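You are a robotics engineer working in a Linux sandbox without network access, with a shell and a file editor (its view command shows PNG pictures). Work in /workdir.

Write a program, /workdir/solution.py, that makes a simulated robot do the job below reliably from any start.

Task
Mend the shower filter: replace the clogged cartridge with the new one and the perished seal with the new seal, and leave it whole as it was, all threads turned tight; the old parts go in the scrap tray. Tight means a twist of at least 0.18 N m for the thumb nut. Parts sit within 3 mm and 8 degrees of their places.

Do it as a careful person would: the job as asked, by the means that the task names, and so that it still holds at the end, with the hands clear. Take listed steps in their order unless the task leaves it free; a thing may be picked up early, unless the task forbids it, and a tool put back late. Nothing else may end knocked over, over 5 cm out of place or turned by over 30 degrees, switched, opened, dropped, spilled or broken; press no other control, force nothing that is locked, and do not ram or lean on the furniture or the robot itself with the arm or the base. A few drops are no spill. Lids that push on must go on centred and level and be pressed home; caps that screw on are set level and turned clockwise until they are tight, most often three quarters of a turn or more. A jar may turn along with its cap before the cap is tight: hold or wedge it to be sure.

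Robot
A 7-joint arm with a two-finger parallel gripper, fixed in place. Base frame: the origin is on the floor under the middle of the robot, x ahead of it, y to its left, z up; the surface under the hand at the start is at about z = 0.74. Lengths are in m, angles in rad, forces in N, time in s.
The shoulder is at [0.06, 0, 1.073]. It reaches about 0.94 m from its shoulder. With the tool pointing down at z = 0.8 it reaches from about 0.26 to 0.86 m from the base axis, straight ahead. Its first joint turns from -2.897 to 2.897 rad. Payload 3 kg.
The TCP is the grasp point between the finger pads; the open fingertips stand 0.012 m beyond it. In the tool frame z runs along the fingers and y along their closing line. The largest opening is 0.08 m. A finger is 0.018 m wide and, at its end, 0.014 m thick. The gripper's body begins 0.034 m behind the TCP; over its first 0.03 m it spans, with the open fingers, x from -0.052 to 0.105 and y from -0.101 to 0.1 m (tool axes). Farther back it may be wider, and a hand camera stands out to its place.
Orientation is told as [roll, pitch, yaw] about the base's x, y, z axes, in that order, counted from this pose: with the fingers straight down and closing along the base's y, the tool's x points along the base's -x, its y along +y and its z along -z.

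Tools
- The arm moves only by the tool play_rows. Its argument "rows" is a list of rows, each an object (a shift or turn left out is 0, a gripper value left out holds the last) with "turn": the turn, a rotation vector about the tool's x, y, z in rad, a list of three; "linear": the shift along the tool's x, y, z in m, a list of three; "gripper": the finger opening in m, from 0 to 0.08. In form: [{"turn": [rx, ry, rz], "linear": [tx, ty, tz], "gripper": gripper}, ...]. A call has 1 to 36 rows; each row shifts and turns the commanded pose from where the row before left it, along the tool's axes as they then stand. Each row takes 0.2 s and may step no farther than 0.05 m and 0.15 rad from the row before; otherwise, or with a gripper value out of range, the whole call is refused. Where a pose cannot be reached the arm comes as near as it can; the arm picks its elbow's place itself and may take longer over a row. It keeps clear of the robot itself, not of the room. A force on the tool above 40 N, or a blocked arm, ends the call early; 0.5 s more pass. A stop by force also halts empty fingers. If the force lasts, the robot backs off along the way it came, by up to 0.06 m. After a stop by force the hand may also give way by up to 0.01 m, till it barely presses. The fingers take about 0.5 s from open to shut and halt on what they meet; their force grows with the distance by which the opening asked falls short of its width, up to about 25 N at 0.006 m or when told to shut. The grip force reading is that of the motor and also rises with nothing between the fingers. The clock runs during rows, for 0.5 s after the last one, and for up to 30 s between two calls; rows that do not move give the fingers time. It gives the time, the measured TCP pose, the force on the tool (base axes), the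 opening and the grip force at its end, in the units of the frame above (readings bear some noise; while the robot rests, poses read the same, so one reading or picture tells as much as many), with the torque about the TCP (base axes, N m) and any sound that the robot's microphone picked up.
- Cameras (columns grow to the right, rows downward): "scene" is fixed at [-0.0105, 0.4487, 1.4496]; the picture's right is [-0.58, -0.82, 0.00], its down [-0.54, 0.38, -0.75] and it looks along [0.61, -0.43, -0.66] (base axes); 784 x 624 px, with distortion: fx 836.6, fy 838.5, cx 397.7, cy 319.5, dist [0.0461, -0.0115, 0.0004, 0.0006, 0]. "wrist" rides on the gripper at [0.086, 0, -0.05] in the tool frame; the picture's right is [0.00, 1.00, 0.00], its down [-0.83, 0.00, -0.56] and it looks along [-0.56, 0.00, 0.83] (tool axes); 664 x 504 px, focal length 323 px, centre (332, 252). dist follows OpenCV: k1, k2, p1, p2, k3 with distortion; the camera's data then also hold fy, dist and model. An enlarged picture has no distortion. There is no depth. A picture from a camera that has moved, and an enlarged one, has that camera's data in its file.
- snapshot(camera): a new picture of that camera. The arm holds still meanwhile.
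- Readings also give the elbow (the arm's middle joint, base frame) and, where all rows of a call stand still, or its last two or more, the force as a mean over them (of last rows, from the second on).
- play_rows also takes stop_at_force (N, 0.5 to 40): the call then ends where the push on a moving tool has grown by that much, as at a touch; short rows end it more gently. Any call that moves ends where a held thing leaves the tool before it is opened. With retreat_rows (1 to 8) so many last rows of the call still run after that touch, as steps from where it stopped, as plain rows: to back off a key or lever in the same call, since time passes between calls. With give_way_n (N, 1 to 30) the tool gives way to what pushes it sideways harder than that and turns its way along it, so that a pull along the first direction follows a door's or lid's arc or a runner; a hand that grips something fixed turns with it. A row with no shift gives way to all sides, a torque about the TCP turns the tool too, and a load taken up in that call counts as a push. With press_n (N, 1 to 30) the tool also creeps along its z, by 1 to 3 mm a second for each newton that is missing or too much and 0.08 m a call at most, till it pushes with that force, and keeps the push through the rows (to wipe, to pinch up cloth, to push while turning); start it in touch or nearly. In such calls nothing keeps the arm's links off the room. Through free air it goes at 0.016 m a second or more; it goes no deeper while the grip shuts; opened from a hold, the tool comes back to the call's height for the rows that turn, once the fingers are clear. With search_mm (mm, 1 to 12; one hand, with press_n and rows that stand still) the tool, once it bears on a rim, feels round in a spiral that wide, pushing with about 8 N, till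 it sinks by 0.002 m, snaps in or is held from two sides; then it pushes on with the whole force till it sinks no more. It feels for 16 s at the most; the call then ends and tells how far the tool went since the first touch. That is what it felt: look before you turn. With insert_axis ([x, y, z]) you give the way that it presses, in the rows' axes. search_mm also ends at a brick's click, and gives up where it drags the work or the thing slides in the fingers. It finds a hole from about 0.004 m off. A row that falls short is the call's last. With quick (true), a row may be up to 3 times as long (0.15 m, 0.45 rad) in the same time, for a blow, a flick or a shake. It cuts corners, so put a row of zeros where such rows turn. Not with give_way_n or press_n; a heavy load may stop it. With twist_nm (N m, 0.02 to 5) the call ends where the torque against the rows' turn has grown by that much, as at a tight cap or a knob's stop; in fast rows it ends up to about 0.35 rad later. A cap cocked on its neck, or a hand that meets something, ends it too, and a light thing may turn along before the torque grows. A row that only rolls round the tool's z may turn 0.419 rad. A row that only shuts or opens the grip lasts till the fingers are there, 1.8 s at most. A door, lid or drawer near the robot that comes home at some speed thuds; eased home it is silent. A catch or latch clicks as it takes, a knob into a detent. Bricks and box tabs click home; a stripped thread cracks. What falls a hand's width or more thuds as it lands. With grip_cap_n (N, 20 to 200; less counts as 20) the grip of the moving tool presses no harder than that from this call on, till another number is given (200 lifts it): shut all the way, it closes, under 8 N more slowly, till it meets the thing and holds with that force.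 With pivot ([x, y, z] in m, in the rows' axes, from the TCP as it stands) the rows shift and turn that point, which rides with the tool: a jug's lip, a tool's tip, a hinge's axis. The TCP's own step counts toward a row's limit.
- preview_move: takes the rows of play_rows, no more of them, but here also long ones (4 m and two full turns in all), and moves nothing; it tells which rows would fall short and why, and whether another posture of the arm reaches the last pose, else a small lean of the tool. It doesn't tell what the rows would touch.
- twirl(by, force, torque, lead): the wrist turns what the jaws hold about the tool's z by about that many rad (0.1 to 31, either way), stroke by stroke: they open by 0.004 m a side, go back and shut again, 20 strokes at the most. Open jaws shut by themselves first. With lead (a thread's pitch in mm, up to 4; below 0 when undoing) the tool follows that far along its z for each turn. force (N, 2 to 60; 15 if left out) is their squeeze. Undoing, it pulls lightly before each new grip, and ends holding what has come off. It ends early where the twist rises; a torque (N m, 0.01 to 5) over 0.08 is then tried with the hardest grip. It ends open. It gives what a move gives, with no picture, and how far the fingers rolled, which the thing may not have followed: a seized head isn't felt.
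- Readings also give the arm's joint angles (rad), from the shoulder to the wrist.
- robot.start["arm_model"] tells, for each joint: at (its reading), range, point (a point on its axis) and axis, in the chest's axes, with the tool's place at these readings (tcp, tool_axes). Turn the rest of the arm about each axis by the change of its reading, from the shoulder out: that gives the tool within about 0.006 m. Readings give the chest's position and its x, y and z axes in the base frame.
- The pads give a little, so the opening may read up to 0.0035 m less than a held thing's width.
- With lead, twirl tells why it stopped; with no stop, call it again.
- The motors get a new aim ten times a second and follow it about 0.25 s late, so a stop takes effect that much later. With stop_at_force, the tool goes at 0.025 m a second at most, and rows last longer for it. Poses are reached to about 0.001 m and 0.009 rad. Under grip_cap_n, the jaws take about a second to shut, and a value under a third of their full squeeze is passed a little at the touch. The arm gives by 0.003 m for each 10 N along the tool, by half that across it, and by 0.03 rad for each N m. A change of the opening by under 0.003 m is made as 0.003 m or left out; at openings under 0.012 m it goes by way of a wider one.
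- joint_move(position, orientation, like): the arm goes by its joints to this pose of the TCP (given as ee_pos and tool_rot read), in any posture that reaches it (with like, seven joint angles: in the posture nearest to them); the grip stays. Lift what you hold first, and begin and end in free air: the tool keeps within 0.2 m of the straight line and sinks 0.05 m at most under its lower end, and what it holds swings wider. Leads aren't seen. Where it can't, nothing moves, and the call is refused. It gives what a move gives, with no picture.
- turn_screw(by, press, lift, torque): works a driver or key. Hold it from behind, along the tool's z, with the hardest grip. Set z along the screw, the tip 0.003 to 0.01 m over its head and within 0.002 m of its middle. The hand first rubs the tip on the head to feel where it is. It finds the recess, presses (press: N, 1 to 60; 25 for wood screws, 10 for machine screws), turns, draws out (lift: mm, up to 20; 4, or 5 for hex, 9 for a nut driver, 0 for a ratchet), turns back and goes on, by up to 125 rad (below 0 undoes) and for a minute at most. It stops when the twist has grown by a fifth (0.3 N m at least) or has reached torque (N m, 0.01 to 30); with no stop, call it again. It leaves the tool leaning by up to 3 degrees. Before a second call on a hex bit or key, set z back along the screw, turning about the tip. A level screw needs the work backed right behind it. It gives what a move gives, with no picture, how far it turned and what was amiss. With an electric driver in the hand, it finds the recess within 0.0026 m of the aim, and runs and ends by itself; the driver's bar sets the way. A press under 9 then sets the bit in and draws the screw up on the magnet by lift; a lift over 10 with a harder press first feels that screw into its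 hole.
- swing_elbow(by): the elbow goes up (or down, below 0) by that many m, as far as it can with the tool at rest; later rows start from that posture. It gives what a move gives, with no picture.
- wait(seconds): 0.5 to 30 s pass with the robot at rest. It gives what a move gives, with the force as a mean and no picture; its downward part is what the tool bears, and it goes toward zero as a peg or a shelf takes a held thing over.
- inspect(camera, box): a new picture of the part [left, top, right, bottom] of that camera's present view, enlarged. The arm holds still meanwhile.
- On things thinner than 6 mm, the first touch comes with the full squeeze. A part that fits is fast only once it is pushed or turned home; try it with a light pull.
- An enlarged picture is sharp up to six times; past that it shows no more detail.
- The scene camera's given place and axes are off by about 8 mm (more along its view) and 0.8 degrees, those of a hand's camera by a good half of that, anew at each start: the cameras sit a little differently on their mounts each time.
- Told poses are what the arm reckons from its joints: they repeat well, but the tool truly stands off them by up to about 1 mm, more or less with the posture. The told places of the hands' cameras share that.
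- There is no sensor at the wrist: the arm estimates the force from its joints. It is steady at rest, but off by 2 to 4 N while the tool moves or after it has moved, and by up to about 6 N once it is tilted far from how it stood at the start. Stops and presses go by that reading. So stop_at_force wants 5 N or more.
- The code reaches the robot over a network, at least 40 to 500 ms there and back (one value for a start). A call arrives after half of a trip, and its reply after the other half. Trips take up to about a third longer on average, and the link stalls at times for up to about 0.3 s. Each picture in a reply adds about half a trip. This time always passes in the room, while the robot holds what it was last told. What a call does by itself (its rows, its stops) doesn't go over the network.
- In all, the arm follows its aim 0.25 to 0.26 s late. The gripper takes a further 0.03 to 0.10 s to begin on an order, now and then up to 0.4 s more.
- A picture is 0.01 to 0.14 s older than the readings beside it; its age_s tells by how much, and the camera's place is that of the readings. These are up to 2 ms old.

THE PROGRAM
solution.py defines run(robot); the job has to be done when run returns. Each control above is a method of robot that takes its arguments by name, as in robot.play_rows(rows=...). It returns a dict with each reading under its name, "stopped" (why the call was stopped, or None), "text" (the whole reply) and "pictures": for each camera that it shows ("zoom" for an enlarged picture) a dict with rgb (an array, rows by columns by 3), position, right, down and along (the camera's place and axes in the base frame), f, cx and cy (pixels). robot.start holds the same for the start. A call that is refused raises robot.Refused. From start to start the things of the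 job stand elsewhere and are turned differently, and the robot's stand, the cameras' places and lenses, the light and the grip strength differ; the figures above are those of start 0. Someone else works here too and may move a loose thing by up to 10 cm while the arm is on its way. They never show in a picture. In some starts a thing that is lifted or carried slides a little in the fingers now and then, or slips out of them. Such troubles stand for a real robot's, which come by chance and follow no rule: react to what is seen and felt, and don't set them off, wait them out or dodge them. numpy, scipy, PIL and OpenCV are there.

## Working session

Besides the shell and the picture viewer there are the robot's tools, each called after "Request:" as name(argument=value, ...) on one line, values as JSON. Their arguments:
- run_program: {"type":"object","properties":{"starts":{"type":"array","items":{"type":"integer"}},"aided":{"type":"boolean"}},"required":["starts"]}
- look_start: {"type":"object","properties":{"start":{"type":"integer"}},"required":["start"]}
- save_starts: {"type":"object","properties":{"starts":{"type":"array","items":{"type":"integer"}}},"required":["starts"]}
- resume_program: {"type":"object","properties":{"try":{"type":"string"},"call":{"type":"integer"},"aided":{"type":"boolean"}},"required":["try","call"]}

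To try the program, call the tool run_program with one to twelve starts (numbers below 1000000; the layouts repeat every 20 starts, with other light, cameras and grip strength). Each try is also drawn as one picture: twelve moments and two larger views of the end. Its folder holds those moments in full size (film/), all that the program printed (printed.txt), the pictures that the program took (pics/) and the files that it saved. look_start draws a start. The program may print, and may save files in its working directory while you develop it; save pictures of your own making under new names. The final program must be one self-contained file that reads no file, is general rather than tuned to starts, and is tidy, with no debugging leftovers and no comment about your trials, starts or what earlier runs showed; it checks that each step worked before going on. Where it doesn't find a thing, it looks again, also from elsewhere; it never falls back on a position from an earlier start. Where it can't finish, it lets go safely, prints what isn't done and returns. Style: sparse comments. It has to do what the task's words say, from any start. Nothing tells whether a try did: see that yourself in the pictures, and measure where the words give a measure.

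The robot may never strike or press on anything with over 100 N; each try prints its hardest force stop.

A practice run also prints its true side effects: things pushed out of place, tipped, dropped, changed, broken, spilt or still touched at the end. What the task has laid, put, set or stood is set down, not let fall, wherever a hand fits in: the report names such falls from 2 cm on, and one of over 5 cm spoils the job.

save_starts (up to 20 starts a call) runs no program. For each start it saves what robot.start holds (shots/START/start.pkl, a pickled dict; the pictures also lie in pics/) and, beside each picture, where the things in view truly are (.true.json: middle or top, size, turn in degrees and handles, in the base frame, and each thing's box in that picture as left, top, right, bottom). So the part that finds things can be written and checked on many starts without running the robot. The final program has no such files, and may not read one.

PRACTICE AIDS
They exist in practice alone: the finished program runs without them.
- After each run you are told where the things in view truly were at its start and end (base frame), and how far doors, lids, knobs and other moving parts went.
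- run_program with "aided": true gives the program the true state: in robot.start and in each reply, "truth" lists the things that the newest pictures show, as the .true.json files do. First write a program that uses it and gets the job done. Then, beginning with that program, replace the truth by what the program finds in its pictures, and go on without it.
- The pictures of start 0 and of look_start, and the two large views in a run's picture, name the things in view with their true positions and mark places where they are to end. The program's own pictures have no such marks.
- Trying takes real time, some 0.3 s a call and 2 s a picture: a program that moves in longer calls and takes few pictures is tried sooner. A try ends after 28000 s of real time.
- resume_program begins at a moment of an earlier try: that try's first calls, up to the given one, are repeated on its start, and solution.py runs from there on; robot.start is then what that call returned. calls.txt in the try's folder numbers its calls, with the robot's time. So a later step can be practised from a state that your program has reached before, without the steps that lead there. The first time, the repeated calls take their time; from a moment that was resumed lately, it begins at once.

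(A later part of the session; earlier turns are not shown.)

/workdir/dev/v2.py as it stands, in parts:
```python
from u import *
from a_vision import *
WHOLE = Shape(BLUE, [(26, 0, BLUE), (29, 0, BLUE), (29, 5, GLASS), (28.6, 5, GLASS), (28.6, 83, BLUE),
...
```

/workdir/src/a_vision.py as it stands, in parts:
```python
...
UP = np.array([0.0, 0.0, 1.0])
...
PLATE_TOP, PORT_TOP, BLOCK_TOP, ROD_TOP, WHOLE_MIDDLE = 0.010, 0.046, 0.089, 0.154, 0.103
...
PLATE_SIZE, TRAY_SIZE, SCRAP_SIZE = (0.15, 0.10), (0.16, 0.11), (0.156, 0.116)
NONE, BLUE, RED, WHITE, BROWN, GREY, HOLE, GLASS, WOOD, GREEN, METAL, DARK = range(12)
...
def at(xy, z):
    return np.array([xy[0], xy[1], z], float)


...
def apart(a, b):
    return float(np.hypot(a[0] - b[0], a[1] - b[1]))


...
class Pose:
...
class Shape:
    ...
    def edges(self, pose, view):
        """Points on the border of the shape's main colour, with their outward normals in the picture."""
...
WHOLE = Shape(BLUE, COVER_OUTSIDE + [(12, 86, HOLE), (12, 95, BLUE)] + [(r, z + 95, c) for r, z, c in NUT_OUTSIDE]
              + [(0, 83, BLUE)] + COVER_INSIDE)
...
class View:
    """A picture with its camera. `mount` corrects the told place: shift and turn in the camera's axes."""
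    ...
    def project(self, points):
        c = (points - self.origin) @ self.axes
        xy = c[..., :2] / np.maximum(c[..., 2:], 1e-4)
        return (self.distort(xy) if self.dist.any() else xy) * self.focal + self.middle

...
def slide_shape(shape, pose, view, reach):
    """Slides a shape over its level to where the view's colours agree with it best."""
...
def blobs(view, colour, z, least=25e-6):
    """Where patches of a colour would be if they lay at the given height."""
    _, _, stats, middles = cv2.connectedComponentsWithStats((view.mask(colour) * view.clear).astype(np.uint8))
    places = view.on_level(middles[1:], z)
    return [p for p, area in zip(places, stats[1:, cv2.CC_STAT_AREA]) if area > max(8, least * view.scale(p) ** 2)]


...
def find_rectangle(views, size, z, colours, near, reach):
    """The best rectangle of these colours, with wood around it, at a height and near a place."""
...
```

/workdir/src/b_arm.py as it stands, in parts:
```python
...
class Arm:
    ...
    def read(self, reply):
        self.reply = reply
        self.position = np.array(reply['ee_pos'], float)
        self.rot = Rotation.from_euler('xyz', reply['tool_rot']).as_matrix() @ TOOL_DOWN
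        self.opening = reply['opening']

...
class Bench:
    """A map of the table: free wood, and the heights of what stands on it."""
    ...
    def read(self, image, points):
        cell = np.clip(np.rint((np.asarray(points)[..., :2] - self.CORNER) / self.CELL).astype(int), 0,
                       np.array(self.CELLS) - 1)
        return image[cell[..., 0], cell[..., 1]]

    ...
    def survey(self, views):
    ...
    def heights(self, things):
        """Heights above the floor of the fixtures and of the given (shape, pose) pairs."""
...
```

Request:
run_program(starts=[1,2,3,4,5,6,7,8,9,10], aided=true)

```text
start 1: the program ran to its end; ended at 8 s after 7 calls; force stops 0; side effects: none; picture: runs/011_start1/film.png
truly, at the start (base frame, m): filter head middle [0.601, 0.217, 0.817], turned -53.0 degrees; carbon block middle [0.601, 0.217, 0.811], turned -53.0 degrees; new cartridge middle [0.662, 0.007, 0.762], turned -82.0 degrees; filter cover middle [0.601, 0.217, 0.828], turned -53.0 degrees; new seal middle [0.672, -0.063, 0.748], turned -82.0 degrees; thumb nut middle [0.601, 0.217, 0.89], turned -53.0 degrees; clogged cartridge middle [0.601, 0.217, 0.847], turned -53.0 degrees; perished seal middle [0.601, 0.217, 0.875], turned -53.0 degrees; scrap top [0.677, 0.471, 0.744], turned -70.0 degrees; filter tray middle [0.666, -0.023, 0.745], turned -82.0 degrees
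truly, at the end (base frame, m): filter head middle [0.601, 0.217, 0.817], turned -53.0 degrees; carbon block middle [0.601, 0.217, 0.811], turned -53.0 degrees; new cartridge middle [0.662, 0.007, 0.762], turned -82.0 degrees; filter cover middle [0.601, 0.217, 0.828], turned -53.0 degrees; new seal middle [0.672, -0.063, 0.748], turned -82.0 degrees; thumb nut middle [0.601, 0.217, 0.89], turned -53.0 degrees; clogged cartridge middle [0.601, 0.217, 0.847], turned -53.0 degrees; perished seal middle [0.601, 0.217, 0.875], turned -53.0 degrees; scrap top [0.677, 0.471, 0.744], turned -70.0 degrees; filter tray middle [0.666, -0.023, 0.745], turned -82.0 degrees
{'stopped': None, 'text': 'would fall short: row 1 (row 1: the arm is stretched; short by 0.235 m and 0.0 rad; no clear posture reaches the last pose from here)', 'would fall short': 'row 1 (row 1: the arm is stretched; short by 0.235 m and 0.0 rad; no clear posture reaches the last pose from here)', 'truth': [{'name': 'filter head', 'centre': [0.601, 0.217, 0.817], 'size': [0.15, 0.1, 0.154], 'yaw': -53.0, 'tilt': 0, 'foot_top_z': [0.74, 0.894]}, {'name': 'carbon block', 'centre': [0.601, 0.217, 0.811], 'size': [0.044, 0.044, 0.036], 'yaw': -53.0, 'tilt': 0, 'foot_top_z': [0.793, 0.829]}, {'name': 'new cartridge', 'centre': [0.662, 0.007, 0.762], 'size': [0.044, 0.044, 0.036], 'yaw': -82.0, 'tilt': 0, 'foot_top_z': [0.744, 0.78]}, {'name': 'filter cover', 'centre': [0.601, 0.217, 0.828], 'size': [0.058, 0.058, 0.086], 'yaw': -53.0, 'tilt': 0, 'foot_top_z': [0.785, 0.871]}, {'name': 'new seal', 'centre': [0.672, -0.063, 0.748], 'size': [0.024, 0.024, 0.009], 'yaw': -82.0, 'tilt': 0, 'foot_top_z': [0.744, 0.753]}, {'name': 'thumb nut', 'centre': [0.601, 0.217, 0.89], 'size': [0.032, 0.032, 0.021], 'yaw': -53.0,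 'tilt': 0, 'foot_top_z': [0.88, 0.901]}, {'name': 'clogged cartridge', 'centre': [0.601, 0.217, 0.847], 'size': [0.044, 0.044, 0.036], 'yaw': -53.0, 'tilt': 0, 'foot_top_z': [0.829, 0.865]}, {'name': 'perished seal', 'centre': [0.601, 0.217, 0.875], 'size': [0.024, 0.024, 0.009], 'yaw': -53.0, 'tilt': 0, 'foot_top_z': [0.871, 0.88]}, {'name': 'scrap', 'top': [0.677, 0.471, 0.744], 'size': [0.154, 0.114], 'yaw': -70.0}, {'name': 'filter tray', 'centre': [0.666, -0.023, 0.745], 'size': [0.16, 0.11, 0.011], 'yaw': -82.0, 'tilt': 0, 'foot_top_z': [0.74, 0.751]}], 'pictures': {}}
[0.4201 0.1004 1.1005] 0.0 1.8
[0.45   0.2203 1.0999] 0.6004347823442506 4.3
[ 0.4699 -0.1003  1.0997] -0.4989990009628422 7.6

start 2: the program ran to its end; ended at 10 s after 7 calls; force stops 0; side effects: none; picture: runs/011_start2/film.png
truly, at the start (base frame, m): filter head middle [0.788, 0.153, 0.817], turned -114.0 degrees; carbon block middle [0.788, 0.153, 0.811], turned -114.0 degrees; new cartridge middle [0.73, -0.046, 0.762], turned -102.0 degrees; filter cover middle [0.788, 0.153, 0.828], turned -114.0 degrees; new seal middle [0.716, -0.115, 0.748], turned -102.0 degrees; thumb nut middle [0.788, 0.153, 0.89], turned -114.0 degrees; clogged cartridge middle [0.788, 0.153, 0.847], turned -114.0 degrees; perished seal middle [0.788, 0.153, 0.875], turned -114.0 degrees; scrap top [0.714, 0.365, 0.744], turned -83.0 degrees; scrap tray middle [0.714, 0.365, 0.754], turned -83.0 degrees
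truly, at the end (base frame, m): filter head middle [0.788, 0.153, 0.817], turned -114.0 degrees; carbon block middle [0.788, 0.153, 0.811], turned -114.0 degrees; new cartridge middle [0.73, -0.046, 0.762], turned -102.0 degrees; filter cover middle [0.788, 0.153, 0.828], turned -114.0 degrees; new seal middle [0.716, -0.115, 0.748], turned -102.0 degrees; thumb nut middle [0.788, 0.153, 0.89], turned -114.0 degrees; clogged cartridge middle [0.788, 0.153, 0.847], turned -114.0 degrees; perished seal middle [0.788, 0.153, 0.875], turned -114.0 degrees; scrap top [0.714, 0.365, 0.744], turned -83.0 degrees; filter tray middle [0.724, -0.076, 0.745], turned -102.0 degrees
{'stopped': None, 'text': 'would fall short: row 1 (row 1: the arm is stretched; short by 0.244 m and 0.0 rad; no clear posture reaches the last pose from here)', 'would fall short': 'row 1 (row 1: the arm is stretched; short by 0.244 m and 0.0 rad; no clear posture reaches the last pose from here)', 'truth': [{'name': 'filter head', 'centre': [0.788, 0.153, 0.817], 'size': [0.15, 0.1, 0.154], 'yaw': -114.0, 'tilt': 0, 'foot_top_z': [0.74, 0.894]}, {'name': 'carbon block', 'centre': [0.788, 0.153, 0.811], 'size': [0.044, 0.044, 0.036], 'yaw': -114.0, 'tilt': 0, 'foot_top_z': [0.793, 0.829]}, {'name': 'new cartridge', 'centre': [0.73, -0.046, 0.762], 'size': [0.044, 0.044, 0.036], 'yaw': -102.0, 'tilt': 0, 'foot_top_z': [0.744, 0.78]}, {'name': 'filter cover', 'centre': [0.788, 0.153, 0.828], 'size': [0.058, 0.058, 0.086], 'yaw': -114.0, 'tilt': 0, 'foot_top_z': [0.785, 0.871]}, {'name': 'new seal', 'centre': [0.716, -0.115, 0.748], 'size': [0.024, 0.024, 0.009], 'yaw': -102.0, 'tilt': 0, 'foot_top_z': [0.744, 0.753]}, {'name': 'thumb nut', 'centre': [0.788, 0.153, 0.89], 'size': [0.032, 0.032, 0.021],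 'yaw': -114.0, 'tilt': 0, 'foot_top_z': [0.88, 0.901]}, {'name': 'clogged cartridge', 'centre': [0.788, 0.153, 0.847], 'size': [0.044, 0.044, 0.036], 'yaw': -114.0, 'tilt': 0, 'foot_top_z': [0.829, 0.865]}, {'name': 'perished seal', 'centre': [0.788, 0.153, 0.875], 'size': [0.024, 0.024, 0.009], 'yaw': -114.0, 'tilt': 0, 'foot_top_z': [0.871, 0.88]}, {'name': 'scrap', 'top': [0.714, 0.365, 0.744], 'size': [0.154, 0.114], 'yaw': -83.0}, {'name': 'scrap tray', 'centre': [0.714, 0.365, 0.754], 'size': [0.16, 0.12, 0.028], 'yaw': -83.0, 'tilt': 0, 'foot_top_z': [0.74, 0.768]}], 'pictures': {}}
[0.4199 0.0997 1.0999] 0.0015384615384617106 3.4
[0.4499 0.2208 1.1002] 0.5978260922454277 6.2
[ 0.4699 -0.1005  1.1003] -0.499668167111361 9.8

start 3: the program ran to its end; ended at 7 s after 7 calls; force stops 0; side effects: none; picture: runs/011_start3/film.png
truly, at the start (base frame, m): filter head middle [0.661, 0.08, 0.817], turned -84.0 degrees; carbon block middle [0.661, 0.08, 0.811], turned -84.0 degrees; new cartridge middle [0.731, -0.086, 0.762], turned -91.0 degrees; filter cover middle [0.661, 0.08, 0.828], turned -84.0 degrees; new seal middle [0.73, -0.156, 0.748], turned -91.0 degrees; thumb nut middle [0.661, 0.08, 0.89], turned -84.0 degrees; clogged cartridge middle [0.661, 0.08, 0.847], turned -84.0 degrees; perished seal middle [0.661, 0.08, 0.875], turned -84.0 degrees; scrap top [0.71, 0.322, 0.744], turned -116.0 degrees; scrap tray middle [0.71, 0.322, 0.754], turned -116.0 degrees
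truly, at the end (base frame, m): filter head middle [0.661, 0.08, 0.817], turned -84.0 degrees; carbon block middle [0.661, 0.08, 0.811], turned -84.0 degrees; new cartridge middle [0.731, -0.086, 0.762], turned -91.0 degrees; filter cover middle [0.661, 0.08, 0.828], turned -84.0 degrees; new seal middle [0.73, -0.156, 0.748], turned -91.0 degrees; thumb nut middle [0.661, 0.08, 0.89], turned -84.0 degrees; clogged cartridge middle [0.661, 0.08, 0.847], turned -84.0 degrees; perished seal middle [0.661, 0.08, 0.875], turned -84.0 degrees; scrap top [0.71, 0.322, 0.744], turned -116.0 degrees; filter tray middle [0.731, -0.116, 0.745], turned -91.0 degrees
{'stopped': None, 'text': 'would fall short: row 1 (row 1: the arm is stretched; short by 0.203 m and 0.0 rad; no clear posture reaches the last pose from here)', 'would fall short': 'row 1 (row 1: the arm is stretched; short by 0.203 m and 0.0 rad; no clear posture reaches the last pose from here)', 'truth': [{'name': 'filter head', 'centre': [0.661, 0.08, 0.817], 'size': [0.15, 0.1, 0.154], 'yaw': -84.0, 'tilt': 0, 'foot_top_z': [0.74, 0.894]}, {'name': 'carbon block', 'centre': [0.661, 0.08, 0.811], 'size': [0.044, 0.044, 0.036], 'yaw': -84.0, 'tilt': 0, 'foot_top_z': [0.793, 0.829]}, {'name': 'new cartridge', 'centre': [0.731, -0.086, 0.762], 'size': [0.044, 0.044, 0.036], 'yaw': -91.0, 'tilt': 0, 'foot_top_z': [0.744, 0.78]}, {'name': 'filter cover', 'centre': [0.661, 0.08, 0.828], 'size': [0.058, 0.058, 0.086], 'yaw': -84.0, 'tilt': 0, 'foot_top_z': [0.785, 0.871]}, {'name': 'new seal', 'centre': [0.73, -0.156, 0.748], 'size': [0.024, 0.024, 0.009], 'yaw': -91.0, 'tilt': 0, 'foot_top_z': [0.744, 0.753]}, {'name': 'thumb nut', 'centre': [0.661, 0.08, 0.89], 'size': [0.032, 0.032, 0.021], 'yaw': -84.0, 'tilt': 0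, 'foot_top_z': [0.88, 0.901]}, {'name': 'clogged cartridge', 'centre': [0.661, 0.08, 0.847], 'size': [0.044, 0.044, 0.036], 'yaw': -84.0, 'tilt': 0, 'foot_top_z': [0.829, 0.865]}, {'name': 'perished seal', 'centre': [0.661, 0.08, 0.875], 'size': [0.024, 0.024, 0.009], 'yaw': -84.0, 'tilt': 0, 'foot_top_z': [0.871, 0.88]}, {'name': 'scrap', 'top': [0.71, 0.322, 0.744], 'size': [0.154, 0.114], 'yaw': -116.0}, {'name': 'scrap tray', 'centre': [0.71, 0.322, 0.754], 'size': [0.16, 0.12, 0.028], 'yaw': -116.0, 'tilt': 0, 'foot_top_z': [0.74, 0.768]}], 'pictures': {}}
[0.42   0.0999 1.0999] 0.0 1.7
[0.45   0.2209 1.1001] 0.599568696594174 4.0
[ 0.47   -0.1001  1.0994] -0.49900133481506126 7.2

start 4: the program ran to its end; ended at 12 s after 7 calls; force stops 0; side effects: none; picture: runs/011_start4/film.png
truly, at the start (base frame, m): filter head middle [0.554, 0.13, 0.817], turned -53.0 degrees; carbon block middle [0.554, 0.13, 0.811], turned -53.0 degrees; new cartridge middle [0.582, -0.031, 0.762], turned -89.0 degrees; filter cover middle [0.554, 0.13, 0.828], turned -53.0 degrees; new seal middle [0.584, -0.101, 0.748], turned -89.0 degrees; thumb nut middle [0.554, 0.13, 0.89], turned -53.0 degrees; clogged cartridge middle [0.554, 0.13, 0.847], turned -53.0 degrees; perished seal middle [0.554, 0.13, 0.875], turned -53.0 degrees; scrap top [0.569, 0.408, 0.744], turned -59.0 degrees; scrap tray middle [0.569, 0.408, 0.754], turned -59.0 degrees
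truly, at the end (base frame, m): filter head middle [0.554, 0.13, 0.817], turned -53.0 degrees; carbon block middle [0.554, 0.13, 0.811], turned -53.0 degrees; new cartridge middle [0.582, -0.031, 0.762], turned -89.0 degrees; filter cover middle [0.554, 0.13, 0.828], turned -53.0 degrees; new seal middle [0.584, -0.101, 0.748], turned -89.0 degrees; thumb nut middle [0.554, 0.13, 0.89], turned -53.0 degrees; clogged cartridge middle [0.554, 0.13, 0.847], turned -53.0 degrees; perished seal middle [0.554, 0.13, 0.875], turned -53.0 degrees; scrap top [0.569, 0.408, 0.744], turned -59.0 degrees; filter tray middle [0.583, -0.061, 0.745], turned -89.0 degrees
{'stopped': None, 'text': 'would fall short: row 1 (row 1: the arm is stretched; short by 0.052 m and 0.0 rad; no clear posture reaches the last pose from here)', 'would fall short': 'row 1 (row 1: the arm is stretched; short by 0.052 m and 0.0 rad; no clear posture reaches the last pose from here)', 'truth': [{'name': 'filter head', 'centre': [0.554, 0.13, 0.817], 'size': [0.15, 0.1, 0.154], 'yaw': -53.0, 'tilt': 0, 'foot_top_z': [0.74, 0.894]}, {'name': 'carbon block', 'centre': [0.554, 0.13, 0.811], 'size': [0.044, 0.044, 0.036], 'yaw': -53.0, 'tilt': 0, 'foot_top_z': [0.793, 0.829]}, {'name': 'new cartridge', 'centre': [0.582, -0.031, 0.762], 'size': [0.044, 0.044, 0.036], 'yaw': -89.0, 'tilt': 0, 'foot_top_z': [0.744, 0.78]}, {'name': 'filter cover', 'centre': [0.554, 0.13, 0.828], 'size': [0.058, 0.058, 0.086], 'yaw': -53.0, 'tilt': 0, 'foot_top_z': [0.785, 0.871]}, {'name': 'new seal', 'centre': [0.584, -0.101, 0.748], 'size': [0.024, 0.024, 0.009], 'yaw': -89.0, 'tilt': 0, 'foot_top_z': [0.744, 0.753]}, {'name': 'thumb nut', 'centre': [0.554, 0.13, 0.89], 'size': [0.032, 0.032, 0.021], 'yaw': -53.0, 'tilt':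 0, 'foot_top_z': [0.88, 0.901]}, {'name': 'clogged cartridge', 'centre': [0.554, 0.13, 0.847], 'size': [0.044, 0.044, 0.036], 'yaw': -53.0, 'tilt': 0, 'foot_top_z': [0.829, 0.865]}, {'name': 'perished seal', 'centre': [0.554, 0.13, 0.875], 'size': [0.024, 0.024, 0.009], 'yaw': -53.0, 'tilt': 0, 'foot_top_z': [0.871, 0.88]}, {'name': 'scrap', 'top': [0.569, 0.408, 0.744], 'size': [0.154, 0.114], 'yaw': -59.0}, {'name': 'scrap tray', 'centre': [0.569, 0.408, 0.754], 'size': [0.16, 0.12, 0.028], 'yaw': -59.0, 'tilt': 0, 'foot_top_z': [0.74, 0.768]}], 'pictures': {}}
[0.4193 0.0992 1.1   ] -0.001538460700954758 3.4
[0.4503 0.2214 1.1001] 0.5986950008813801 6.6
[ 0.4708 -0.1002  1.1001] -0.4993333373333426 10.7

start 5: the program ran to its end; ended at 8 s after 7 calls; force stops 0; side effects: none; picture: runs/011_start5/film.png
truly, at the start (base frame, m): filter head middle [0.656, 0.06, 0.817], turned -82.0 degrees; carbon block middle [0.656, 0.06, 0.811], turned -82.0 degrees; new cartridge middle [0.637, -0.135, 0.762], turned -94.0 degrees; filter cover middle [0.656, 0.06, 0.828], turned -82.0 degrees; new seal middle [0.633, -0.205, 0.748], turned -94.0 degrees; thumb nut middle [0.656, 0.06, 0.89], turned -82.0 degrees; clogged cartridge middle [0.656, 0.06, 0.847], turned -82.0 degrees; perished seal middle [0.656, 0.06, 0.875], turned -82.0 degrees; scrap top [0.606, 0.267, 0.744], turned -71.0 degrees
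truly, at the end (base frame, m): filter head middle [0.656, 0.06, 0.817], turned -82.0 degrees; carbon block middle [0.656, 0.06, 0.811], turned -82.0 degrees; new cartridge middle [0.637, -0.135, 0.762], turned -94.0 degrees; filter cover middle [0.656, 0.06, 0.828], turned -82.0 degrees; new seal middle [0.633, -0.205, 0.748], turned -94.0 degrees; thumb nut middle [0.656, 0.06, 0.89], turned -82.0 degrees; clogged cartridge middle [0.656, 0.06, 0.847], turned -82.0 degrees; perished seal middle [0.656, 0.06, 0.875], turned -82.0 degrees; scrap top [0.606, 0.267, 0.744], turned -71.0 degrees; filter tray middle [0.635, -0.165, 0.745], turned -94.0 degrees
{'stopped': None, 'text': 'would fall short: row 1 (row 1: the arm is stretched; short by 0.159 m and 0.0 rad; no clear posture reaches the last pose from here)', 'would fall short': 'row 1 (row 1: the arm is stretched; short by 0.159 m and 0.0 rad; no clear posture reaches the last pose from here)', 'truth': [{'name': 'filter head', 'centre': [0.656, 0.06, 0.817], 'size': [0.15, 0.1, 0.154], 'yaw': -82.0, 'tilt': 0, 'foot_top_z': [0.74, 0.894]}, {'name': 'carbon block', 'centre': [0.656, 0.06, 0.811], 'size': [0.044, 0.044, 0.036], 'yaw': -82.0, 'tilt': 0, 'foot_top_z': [0.793, 0.829]}, {'name': 'new cartridge', 'centre': [0.637, -0.135, 0.762], 'size': [0.044, 0.044, 0.036], 'yaw': -94.0, 'tilt': 0, 'foot_top_z': [0.744, 0.78]}, {'name': 'filter cover', 'centre': [0.656, 0.06, 0.828], 'size': [0.058, 0.058, 0.086], 'yaw': -82.0, 'tilt': 0, 'foot_top_z': [0.785, 0.871]}, {'name': 'new seal', 'centre': [0.633, -0.205, 0.748], 'size': [0.024, 0.024, 0.009], 'yaw': -94.0, 'tilt': 0, 'foot_top_z': [0.744, 0.753]}, {'name': 'thumb nut', 'centre': [0.656, 0.06, 0.89], 'size': [0.032, 0.032, 0.021], 'yaw': -82.0, 'tilt':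 0, 'foot_top_z': [0.88, 0.901]}, {'name': 'clogged cartridge', 'centre': [0.656, 0.06, 0.847], 'size': [0.044, 0.044, 0.036], 'yaw': -82.0, 'tilt': 0, 'foot_top_z': [0.829, 0.865]}, {'name': 'perished seal', 'centre': [0.656, 0.06, 0.875], 'size': [0.024, 0.024, 0.009], 'yaw': -82.0, 'tilt': 0, 'foot_top_z': [0.871, 0.88]}, {'name': 'scrap', 'top': [0.606, 0.267, 0.744], 'size': [0.154, 0.114], 'yaw': -71.0}], 'pictures': {}}
[0.4205 0.1003 1.1005] 7.692309589302226e-07 1.8
[0.4498 0.2198 1.1006] 0.6008695649823288 4.3
[ 0.4701 -0.1008  1.1002] -0.5013333324444438 7.7

start 6: the program ran to its end; ended at 8 s after 7 calls; force stops 0; side effects: none; picture: runs/011_start6/film.png
truly, at the start (base frame, m): filter head middle [0.64, 0.083, 0.817], turned -101.0 degrees; carbon block middle [0.64, 0.083, 0.811], turned -101.0 degrees; new cartridge middle [0.662, -0.11, 0.762], turned -72.0 degrees; filter cover middle [0.64, 0.083, 0.828], turned -101.0 degrees; new seal middle [0.683, -0.176, 0.748], turned -72.0 degrees; thumb nut middle [0.64, 0.083, 0.89], turned -101.0 degrees; clogged cartridge middle [0.64, 0.083, 0.847], turned -101.0 degrees; perished seal middle [0.64, 0.083, 0.875], turned -101.0 degrees; scrap top [0.681, 0.335, 0.744], turned -110.0 degrees; filter tray middle [0.671, -0.138, 0.745], turned -72.0 degrees
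truly, at the end (base frame, m): filter head middle [0.64, 0.083, 0.817], turned -101.0 degrees; carbon block middle [0.64, 0.083, 0.811], turned -101.0 degrees; new cartridge middle [0.662, -0.11, 0.762], turned -72.0 degrees; filter cover middle [0.64, 0.083, 0.828], turned -101.0 degrees; new seal middle [0.683, -0.176, 0.748], turned -72.0 degrees; thumb nut middle [0.64, 0.083, 0.89], turned -101.0 degrees; clogged cartridge middle [0.64, 0.083, 0.847], turned -101.0 degrees; perished seal middle [0.64, 0.083, 0.875], turned -101.0 degrees; filter tray middle [0.671, -0.138, 0.745], turned -72.0 degrees
{'stopped': None, 'text': 'would fall short: row 1 (row 1: the arm is stretched; short by 0.325 m and 0.0 rad; no clear posture reaches the last pose from here)', 'would fall short': 'row 1 (row 1: the arm is stretched; short by 0.325 m and 0.0 rad; no clear posture reaches the last pose from here)', 'truth': [{'name': 'filter head', 'centre': [0.64, 0.083, 0.817], 'size': [0.15, 0.1, 0.154], 'yaw': -101.0, 'tilt': 0, 'foot_top_z': [0.74, 0.894]}, {'name': 'carbon block', 'centre': [0.64, 0.083, 0.811], 'size': [0.044, 0.044, 0.036], 'yaw': -101.0, 'tilt': 0, 'foot_top_z': [0.793, 0.829]}, {'name': 'new cartridge', 'centre': [0.662, -0.11, 0.762], 'size': [0.044, 0.044, 0.036], 'yaw': -72.0, 'tilt': 0, 'foot_top_z': [0.744, 0.78]}, {'name': 'filter cover', 'centre': [0.64, 0.083, 0.828], 'size': [0.058, 0.058, 0.086], 'yaw': -101.0, 'tilt': 0, 'foot_top_z': [0.785, 0.871]}, {'name': 'new seal', 'centre': [0.683, -0.176, 0.748], 'size': [0.024, 0.024, 0.009], 'yaw': -72.0, 'tilt': 0, 'foot_top_z': [0.744, 0.753]}, {'name': 'thumb nut', 'centre': [0.64, 0.083, 0.89], 'size': [0.032, 0.032, 0.021], 'yaw': -101.0, 'tilt': 0, 'foot_top_z': [0.88, 0.901]}, {'name': 'clogged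 cartridge', 'centre': [0.64, 0.083, 0.847], 'size': [0.044, 0.044, 0.036], 'yaw': -101.0, 'tilt': 0, 'foot_top_z': [0.829, 0.865]}, {'name': 'perished seal', 'centre': [0.64, 0.083, 0.875], 'size': [0.024, 0.024, 0.009], 'yaw': -101.0, 'tilt': 0, 'foot_top_z': [0.871, 0.88]}, {'name': 'scrap', 'top': [0.681, 0.335, 0.744], 'size': [0.154, 0.114], 'yaw': -110.0}, {'name': 'filter tray', 'centre': [0.671, -0.138, 0.745], 'size': [0.16, 0.11, 0.011], 'yaw': -72.0, 'tilt': 0, 'foot_top_z': [0.74, 0.751]}], 'pictures': {}}
[0.42   0.1005 1.0996] 0.0 2.2
[0.4502 0.2197 1.1003] 0.601739129964658 4.5
[ 0.4693 -0.1009  1.1002] -0.5003349992843984 7.5

start 7: the program ran to its end; ended at 8 s after 7 calls; force stops 0; side effects: none; picture: runs/011_start7/film.png
truly, at the start (base frame, m): filter head middle [0.555, 0.163, 0.817], turned -140.0 degrees; carbon block middle [0.555, 0.163, 0.811], turned -140.0 degrees; new cartridge middle [0.699, -0.039, 0.762], turned -96.0 degrees; filter cover middle [0.555, 0.163, 0.828], turned -140.0 degrees; new seal middle [0.691, -0.108, 0.748], turned -96.0 degrees; thumb nut middle [0.555, 0.163, 0.89], turned -140.0 degrees; clogged cartridge middle [0.555, 0.163, 0.847], turned -140.0 degrees; perished seal middle [0.555, 0.163, 0.875], turned -140.0 degrees; scrap top [0.662, 0.361, 0.744], turned -81.0 degrees; filter tray middle [0.696, -0.069, 0.745], turned -96.0 degrees
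truly, at the end (base frame, m): filter head middle [0.555, 0.163, 0.817], turned -140.0 degrees; carbon block middle [0.555, 0.163, 0.811], turned -140.0 degrees; new cartridge middle [0.699, -0.039, 0.762], turned -96.0 degrees; filter cover middle [0.555, 0.163, 0.828], turned -140.0 degrees; new seal middle [0.691, -0.108, 0.748], turned -96.0 degrees; thumb nut middle [0.555, 0.163, 0.89], turned -140.0 degrees; clogged cartridge middle [0.555, 0.163, 0.847], turned -140.0 degrees; perished seal middle [0.555, 0.163, 0.875], turned -140.0 degrees; scrap top [0.662, 0.361, 0.744], turned -81.0 degrees; filter tray middle [0.696, -0.069, 0.745], turned -96.0 degrees
{'stopped': None, 'text': 'would fall short: row 1 (row 1: the arm is stretched; short by 0.234 m and 0.0 rad; no clear posture reaches the last pose from here)', 'would fall short': 'row 1 (row 1: the arm is stretched; short by 0.234 m and 0.0 rad; no clear posture reaches the last pose from here)', 'truth': [{'name': 'filter head', 'centre': [0.555, 0.163, 0.817], 'size': [0.15, 0.1, 0.154], 'yaw': -140.0, 'tilt': 0, 'foot_top_z': [0.74, 0.894]}, {'name': 'carbon block', 'centre': [0.555, 0.163, 0.811], 'size': [0.044, 0.044, 0.036], 'yaw': -140.0, 'tilt': 0, 'foot_top_z': [0.793, 0.829]}, {'name': 'new cartridge', 'centre': [0.699, -0.039, 0.762], 'size': [0.044, 0.044, 0.036], 'yaw': -96.0, 'tilt': 0, 'foot_top_z': [0.744, 0.78]}, {'name': 'filter cover', 'centre': [0.555, 0.163, 0.828], 'size': [0.058, 0.058, 0.086], 'yaw': -140.0, 'tilt': 0, 'foot_top_z': [0.785, 0.871]}, {'name': 'new seal', 'centre': [0.691, -0.108, 0.748], 'size': [0.024, 0.024, 0.009], 'yaw': -96.0, 'tilt': 0, 'foot_top_z': [0.744, 0.753]}, {'name': 'thumb nut', 'centre': [0.555, 0.163, 0.89], 'size': [0.032, 0.032, 0.021], 'yaw':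 -140.0, 'tilt': 0, 'foot_top_z': [0.88, 0.901]}, {'name': 'clogged cartridge', 'centre': [0.555, 0.163, 0.847], 'size': [0.044, 0.044, 0.036], 'yaw': -140.0, 'tilt': 0, 'foot_top_z': [0.829, 0.865]}, {'name': 'perished seal', 'centre': [0.555, 0.163, 0.875], 'size': [0.024, 0.024, 0.009], 'yaw': -140.0, 'tilt': 0, 'foot_top_z': [0.871, 0.88]}, {'name': 'scrap', 'top': [0.662, 0.361, 0.744], 'size': [0.154, 0.114], 'yaw': -81.0}, {'name': 'filter tray', 'centre': [0.696, -0.069, 0.745], 'size': [0.16, 0.11, 0.011], 'yaw': -96.0, 'tilt': 0, 'foot_top_z': [0.74, 0.751]}], 'pictures': {}}
[0.4195 0.0996 1.1003] 0.0 2.6
[0.45   0.2203 1.0996] 0.6008695649823288 5.0
[ 0.4698 -0.0997  1.1   ] -0.49966666706172846 8.1

start 8: the program ran to its end; ended at 7 s after 7 calls; force stops 0; side effects: none; picture: runs/011_start8/film.png
truly, at the start (base frame, m): filter head middle [0.594, 0.262, 0.817], turned -70.0 degrees; carbon block middle [0.594, 0.262, 0.811], turned -70.0 degrees; new cartridge middle [0.752, -0.016, 0.762], turned -108.0 degrees; filter cover middle [0.594, 0.262, 0.828], turned -70.0 degrees; new seal middle [0.73, -0.083, 0.748], turned -108.0 degrees; thumb nut middle [0.594, 0.262, 0.89], turned -70.0 degrees; clogged cartridge middle [0.594, 0.262, 0.847], turned -70.0 degrees; perished seal middle [0.594, 0.262, 0.875], turned -70.0 degrees; scrap top [0.718, 0.456, 0.744], turned -84.0 degrees
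truly, at the end (base frame, m): filter head middle [0.594, 0.262, 0.817], turned -70.0 degrees; carbon block middle [0.594, 0.262, 0.811], turned -70.0 degrees; new cartridge middle [0.752, -0.016, 0.762], turned -108.0 degrees; filter cover middle [0.594, 0.262, 0.828], turned -70.0 degrees; new seal middle [0.73, -0.083, 0.748], turned -108.0 degrees; thumb nut middle [0.594, 0.262, 0.89], turned -70.0 degrees; clogged cartridge middle [0.594, 0.262, 0.847], turned -70.0 degrees; perished seal middle [0.594, 0.262, 0.875], turned -70.0 degrees; scrap top [0.718, 0.456, 0.744], turned -84.0 degrees
{'stopped': None, 'text': 'would fall short: row 1 (row 1: the arm is stretched; short by 0.172 m and 0.0 rad; no clear posture reaches the last pose from here)', 'would fall short': 'row 1 (row 1: the arm is stretched; short by 0.172 m and 0.0 rad; no clear posture reaches the last pose from here)', 'truth': [{'name': 'filter head', 'centre': [0.594, 0.262, 0.817], 'size': [0.15, 0.1, 0.154], 'yaw': -70.0, 'tilt': 0, 'foot_top_z': [0.74, 0.894]}, {'name': 'carbon block', 'centre': [0.594, 0.262, 0.811], 'size': [0.044, 0.044, 0.036], 'yaw': -70.0, 'tilt': 0, 'foot_top_z': [0.793, 0.829]}, {'name': 'new cartridge', 'centre': [0.752, -0.016, 0.762], 'size': [0.044, 0.044, 0.036], 'yaw': -108.0, 'tilt': 0, 'foot_top_z': [0.744, 0.78]}, {'name': 'filter cover', 'centre': [0.594, 0.262, 0.828], 'size': [0.058, 0.058, 0.086], 'yaw': -70.0, 'tilt': 0, 'foot_top_z': [0.785, 0.871]}, {'name': 'new seal', 'centre': [0.73, -0.083, 0.748], 'size': [0.024, 0.024, 0.009], 'yaw': -108.0, 'tilt': 0, 'foot_top_z': [0.744, 0.753]}, {'name': 'thumb nut', 'centre': [0.594, 0.262, 0.89], 'size': [0.032, 0.032, 0.021], 'yaw': -70.0, 'tilt': 0, 'foot_top_z': [0.88, 0.901]}, {'name': 'clogged cartridge',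 'centre': [0.594, 0.262, 0.847], 'size': [0.044, 0.044, 0.036], 'yaw': -70.0, 'tilt': 0, 'foot_top_z': [0.829, 0.865]}, {'name': 'perished seal', 'centre': [0.594, 0.262, 0.875], 'size': [0.024, 0.024, 0.009], 'yaw': -70.0, 'tilt': 0, 'foot_top_z': [0.871, 0.88]}, {'name': 'scrap', 'top': [0.718, 0.456, 0.744], 'size': [0.154, 0.114], 'yaw': -84.0}], 'pictures': {}}
[0.4201 0.1003 1.0996] -0.0007692307692308553 1.1
[0.4505 0.2202 1.1001] 0.5986969576679333 3.5
[ 0.47   -0.1004  1.1001] -0.5 6.8

start 9: the program ran to its end; ended at 8 s after 7 calls; force stops 0; side effects: none; picture: runs/011_start9/film.png
truly, at the start (base frame, m): filter head middle [0.61, 0.034, 0.817], turned -75.0 degrees; carbon block middle [0.61, 0.034, 0.811], turned -75.0 degrees; new cartridge middle [0.544, -0.203, 0.762], turned -87.0 degrees; filter cover middle [0.61, 0.034, 0.828], turned -75.0 degrees; new seal middle [0.547, -0.272, 0.748], turned -87.0 degrees; thumb nut middle [0.61, 0.034, 0.89], turned -75.0 degrees; clogged cartridge middle [0.61, 0.034, 0.847], turned -75.0 degrees; perished seal middle [0.61, 0.034, 0.875], turned -75.0 degrees; scrap top [0.508, 0.252, 0.744], turned -110.0 degrees; scrap tray middle [0.508, 0.252, 0.754], turned -110.0 degrees
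truly, at the end (base frame, m): filter head middle [0.61, 0.034, 0.817], turned -75.0 degrees; carbon block middle [0.61, 0.034, 0.811], turned -75.0 degrees; new cartridge middle [0.544, -0.203, 0.762], turned -87.0 degrees; filter cover middle [0.61, 0.034, 0.828], turned -75.0 degrees; new seal middle [0.547, -0.272, 0.748], turned -87.0 degrees; thumb nut middle [0.61, 0.034, 0.89], turned -75.0 degrees; clogged cartridge middle [0.61, 0.034, 0.847], turned -75.0 degrees; perished seal middle [0.61, 0.034, 0.875], turned -75.0 degrees; scrap top [0.508, 0.252, 0.744], turned -110.0 degrees; filter tray middle [0.545, -0.232, 0.745], turned -87.0 degrees
{'stopped': None, 'text': 'would fall short: row 1 (row 1: the arm is stretched; short by 0.276 m and 0.0 rad; no clear posture reaches the last pose from here)', 'would fall short': 'row 1 (row 1: the arm is stretched; short by 0.276 m and 0.0 rad; no clear posture reaches the last pose from here)', 'truth': [{'name': 'filter head', 'centre': [0.61, 0.034, 0.817], 'size': [0.15, 0.1, 0.154], 'yaw': -75.0, 'tilt': 0, 'foot_top_z': [0.74, 0.894]}, {'name': 'carbon block', 'centre': [0.61, 0.034, 0.811], 'size': [0.044, 0.044, 0.036], 'yaw': -75.0, 'tilt': 0, 'foot_top_z': [0.793, 0.829]}, {'name': 'new cartridge', 'centre': [0.544, -0.203, 0.762], 'size': [0.044, 0.044, 0.036], 'yaw': -87.0, 'tilt': 0, 'foot_top_z': [0.744, 0.78]}, {'name': 'filter cover', 'centre': [0.61, 0.034, 0.828], 'size': [0.058, 0.058, 0.086], 'yaw': -75.0, 'tilt': 0, 'foot_top_z': [0.785, 0.871]}, {'name': 'new seal', 'centre': [0.547, -0.272, 0.748], 'size': [0.024, 0.024, 0.009], 'yaw': -87.0, 'tilt': 0, 'foot_top_z': [0.744, 0.753]}, {'name': 'thumb nut', 'centre': [0.61, 0.034, 0.89], 'size': [0.032, 0.032, 0.021], 'yaw': -75.0, 'tilt':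 0, 'foot_top_z': [0.88, 0.901]}, {'name': 'clogged cartridge', 'centre': [0.61, 0.034, 0.847], 'size': [0.044, 0.044, 0.036], 'yaw': -75.0, 'tilt': 0, 'foot_top_z': [0.829, 0.865]}, {'name': 'perished seal', 'centre': [0.61, 0.034, 0.875], 'size': [0.024, 0.024, 0.009], 'yaw': -75.0, 'tilt': 0, 'foot_top_z': [0.871, 0.88]}, {'name': 'scrap', 'top': [0.508, 0.252, 0.744], 'size': [0.154, 0.114], 'yaw': -110.0}, {'name': 'scrap tray', 'centre': [0.508, 0.252, 0.754], 'size': [0.16, 0.12, 0.028], 'yaw': -110.0, 'tilt': 0, 'foot_top_z': [0.74, 0.768]}], 'pictures': {}}
[0.4198 0.1002 1.0996] 0.0 2.5
[0.4498 0.22   1.1003] 0.6000026086966792 4.8
[ 0.4696 -0.0998  1.0991] -0.49900150133358245 7.9

start 10: the program ran to its end; ended at 10 s after 7 calls; force stops 0; side effects: none; picture: runs/011_start10/film.png
truly, at the start (base frame, m): filter head middle [0.529, 0.038, 0.817], turned -73.0 degrees; carbon block middle [0.529, 0.038, 0.811], turned -73.0 degrees; new cartridge middle [0.568, -0.149, 0.762], turned -81.0 degrees; filter cover middle [0.529, 0.038, 0.828], turned -73.0 degrees; new seal middle [0.579, -0.218, 0.748], turned -81.0 degrees; thumb nut middle [0.529, 0.038, 0.89], turned -73.0 degrees; clogged cartridge middle [0.529, 0.038, 0.847], turned -73.0 degrees; perished seal middle [0.529, 0.038, 0.875], turned -73.0 degrees; scrap top [0.556, 0.23, 0.744], turned -85.0 degrees; filter tray middle [0.572, -0.179, 0.745], turned -81.0 degrees; scrap tray middle [0.556, 0.23, 0.754], turned -85.0 degrees; filter leaflet middle [0.9, 0.118, 0.873], turned -97.0 degrees
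truly, at the end (base frame, m): filter head middle [0.529, 0.038, 0.817], turned -73.0 degrees; carbon block middle [0.529, 0.038, 0.811], turned -73.0 degrees; new cartridge middle [0.568, -0.149, 0.762], turned -81.0 degrees; filter cover middle [0.529, 0.038, 0.828], turned -73.0 degrees; new seal middle [0.579, -0.218, 0.748], turned -81.0 degrees; thumb nut middle [0.529, 0.038, 0.89], turned -73.0 degrees; clogged cartridge middle [0.529, 0.038, 0.847], turned -73.0 degrees; perished seal middle [0.529, 0.038, 0.875], turned -73.0 degrees; scrap top [0.556, 0.23, 0.744], turned -85.0 degrees; filter tray middle [0.572, -0.179, 0.745], turned -81.0 degrees
{'stopped': None, 'text': 'would fall short: row 1 (row 1: the arm is stretched; short by 0.286 m and 0.0 rad; no clear posture reaches the last pose from here)', 'would fall short': 'row 1 (row 1: the arm is stretched; short by 0.286 m and 0.0 rad; no clear posture reaches the last pose from here)', 'truth': [{'name': 'filter head', 'centre': [0.529, 0.038, 0.817], 'size': [0.15, 0.1, 0.154], 'yaw': -73.0, 'tilt': 0, 'foot_top_z': [0.74, 0.894]}, {'name': 'carbon block', 'centre': [0.529, 0.038, 0.811], 'size': [0.044, 0.044, 0.036], 'yaw': -73.0, 'tilt': 0, 'foot_top_z': [0.793, 0.829]}, {'name': 'new cartridge', 'centre': [0.568, -0.149, 0.762], 'size': [0.044, 0.044, 0.036], 'yaw': -81.0, 'tilt': 0, 'foot_top_z': [0.744, 0.78]}, {'name': 'filter cover', 'centre': [0.529, 0.038, 0.828], 'size': [0.058, 0.058, 0.086], 'yaw': -73.0, 'tilt': 0, 'foot_top_z': [0.785, 0.871]}, {'name': 'new seal', 'centre': [0.579, -0.218, 0.748], 'size': [0.024, 0.024, 0.009], 'yaw': -81.0, 'tilt': 0, 'foot_top_z': [0.744, 0.753]}, {'name': 'thumb nut', 'centre': [0.529, 0.038, 0.89], 'size': [0.032, 0.032, 0.021], 'yaw': -73.0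, 'tilt': 0, 'foot_top_z': [0.88, 0.901]}, {'name': 'clogged cartridge', 'centre': [0.529, 0.038, 0.847], 'size': [0.044, 0.044, 0.036], 'yaw': -73.0, 'tilt': 0, 'foot_top_z': [0.829, 0.865]}, {'name': 'perished seal', 'centre': [0.529, 0.038, 0.875], 'size': [0.024, 0.024, 0.009], 'yaw': -73.0, 'tilt': 0, 'foot_top_z': [0.871, 0.88]}, {'name': 'scrap', 'top': [0.556, 0.23, 0.744], 'size': [0.154, 0.114], 'yaw': -85.0}, {'name': 'filter tray', 'centre': [0.572, -0.179, 0.745], 'size': [0.16, 0.11, 0.011], 'yaw': -81.0, 'tilt': 0, 'foot_top_z': [0.74, 0.751]}, {'name': 'scrap tray', 'centre': [0.556, 0.23, 0.754], 'size': [0.16, 0.12, 0.028], 'yaw': -85.0, 'tilt': 0, 'foot_top_z': [0.74, 0.768]}, {'name': 'filter leaflet', 'centre': [0.9, 0.118, 0.873], 'size': [0.42, 0.193, 0.265], 'yaw': -97.0, 'tilt': 0, 'foot_top_z': [0.74, 1.005]}], 'pictures': {}}
[0.4195 0.1005 1.1   ] -1.5384621452341207e-06 2.4
[0.4506 0.2197 1.1001] 0.5999999999999996 5.5
[ 0.4704 -0.0999  1.0989] -0.49866900523571633 9.4
```

```bash
cd /workdir/dev; ls ../runs/011_start1/pics; cat > u.py <<'EOF'
import sys,json,glob,time,types
import numpy as np, cv2
np.set_printoptions(precision=4,suppress=True,linewidth=160)
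def source(*names):
    m=types.ModuleType('sol'); sys.modules['sol']=m
    text=''.join(open(f'/workdir/src/{n}.py').read() for n in names)
    open('/tmp/sol.py','w').write(text); exec(compile(text,'/tmp/sol.py','exec'),m.__dict__)
    return {k:v for k,v in m.__dict__.items() if not k.startswith('__')}
import os
globals().update(source(*[n for n in ('a_vision','b_arm','c_job') if os.path.exists(f'/workdir/src/{n}.py')]))
def load(f):
    d=json.load(open(f[:-4]+'.json')); d['rgb']=cv2.imread(f)[...,::-1]; return d
def pic(run,n,start='*',cam='*'):
    return load(sorted(glob.glob(f'/workdir/runs/{run:03d}_start{start}/pics/{n:03d}_{cam}.png'))[-1])
def truth(start):
    out={}
    for c in ('wrist','scene'):
        for t in json.load(open(f'/workdir/shots/{start%20}/pics/000_{c}.true.json'))['things']: out[t['name']]=t
    return out
def draw(view,items,k=2,size=None,out=560):
    im=cv2.resize(view.rgb[...,::-1].astype(np.uint8),None,fx=k,fy=k,interpolation=cv2.INTER_CUBIC); al=[]
    for sh,po in items:
        p,n=sh.edges(po,view); uv=view.project(p); al.append(uv)
        for u in (uv+.5)*k-.5: cv2.circle(im,(int(round(u[0])),int(round(u[1]))),1,(0,255,255),-1)
    al=np.vstack(al) if len(al) and sum(map(len,al)) else np.array([[0,0],view.rgb.shape[1::-1]])
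    c=(al.min(0)+al.max(0))/2*k; r=(size or np.ptp(al,axis=0).max()*0.6)*k
    M=np.array([[out/2/r,0,-(c[0]-r)*out/2/r],[0,out/2/r,-(c[1]-r)*out/2/r]])
    return cv2.warpAffine(im,M,(out,out),flags=cv2.INTER_LINEAR)
def grid(ims,cols,f='/workdir/dev/m.png'):
    ims=list(ims)
    while len(ims)%cols: ims.append(ims[0]*0)
    cv2.imwrite(f,np.vstack([np.hstack(ims[i:i+cols]) for i in range(0,len(ims),cols)]))
EOF
cat > s1.py <<'EOF'
from u import *
ims=[];maps=[]
for s in range(1,11):
    T=truth(s); t0=time.time()
    views=[View(pic(11,n,s)) for n in (3,5,7)]
    cands=[]
    for p in blobs(views[0],BLUE,0.74+0.135,2e-4):
        if not 0.3<np.hypot(*p[:2])<0.9: continue
        fits=[slide_shape(WHOLE,Pose(at(p,0.74+WHOLE_MIDDLE),UP),v,0.04) for v in views]
        c=np.median([f.centre for f in fits],0)
        cands.append((np.mean([f.score for f in fits])-10*np.mean([apart(f.centre,c) for f in fits]),c))
    cands.sort(key=lambda c:-c[0]); c=cands[0][1]
    b=Bench()
    b.plate,ps=find_rectangle(views,PLATE_SIZE,0.75,[DARK],c,0.008)
    b.tray,ts=find_rectangle(views,TRAY_SIZE,0.746,[GREEN],c,0.45)
    b.scrap,ss=find_rectangle(views,SCRAP_SIZE,0.76,[METAL],c,0.45)
    def err(r,t):
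        p=t.get('centre',t.get('top')); return f"{apart(r.xy,p)*1e3:.0f}mm {(np.degrees(r.yaw)-t['yaw']+90)%180-90:.0f}deg"
    print(s,[round(x[0],2) for x in cands[:3]],f"{apart(c,T['filter head']['centre'])*1e3:.0f}",'plate',err(b.plate,T['filter head']),round(ps,2),'tray',err(b.tray,T['filter tray']),round(ts,2),'scrap',err(b.scrap,T['scrap']),round(ss,2),round(time.time()-t0,1))
    b.survey(views)
    h=b.heights([])-0.74
    im=np.dstack([np.clip(h*900,0,255),b.top*90,np.clip(h*3000,0,255)]).astype(np.uint8)[::-1,::-1]
    ims+=[cv2.resize(views[0].rgb[...,::-1].astype(np.uint8)[::-1,::-1],(480,340)),cv2.resize(im,(480,340))]
grid(ims,4)
EOF
python3 s1.py
```

```text
000_scene.json
000_scene.png
000_wrist.json
000_wrist.png
003_wrist.json
003_wrist.png
005_wrist.json
005_wrist.png
008_wrist.json
008_wrist.pngTraceback (most recent call last):
  File "/workdir/dev/s1.py", line 5, in <module>
    views=[View(pic(11,n,s)) for n in (3,5,7)]
                ~~~^^^^^^^^
  File "/workdir/dev/u.py", line 14, in pic
    return load(sorted(glob.glob(f'/workdir/runs/{run:03d}_start{start}/pics/{n:03d}_{cam}.png'))[-1])
                ~~~~~~~~~~~~~~~~~~~~~~~~~~~~~~~~~~~~~~~~~~~~~~~~~~~~~~~~~~~~~~~~~~~~~~~~~~~~~~~~~^^^^
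IndexError: list index out of range
```

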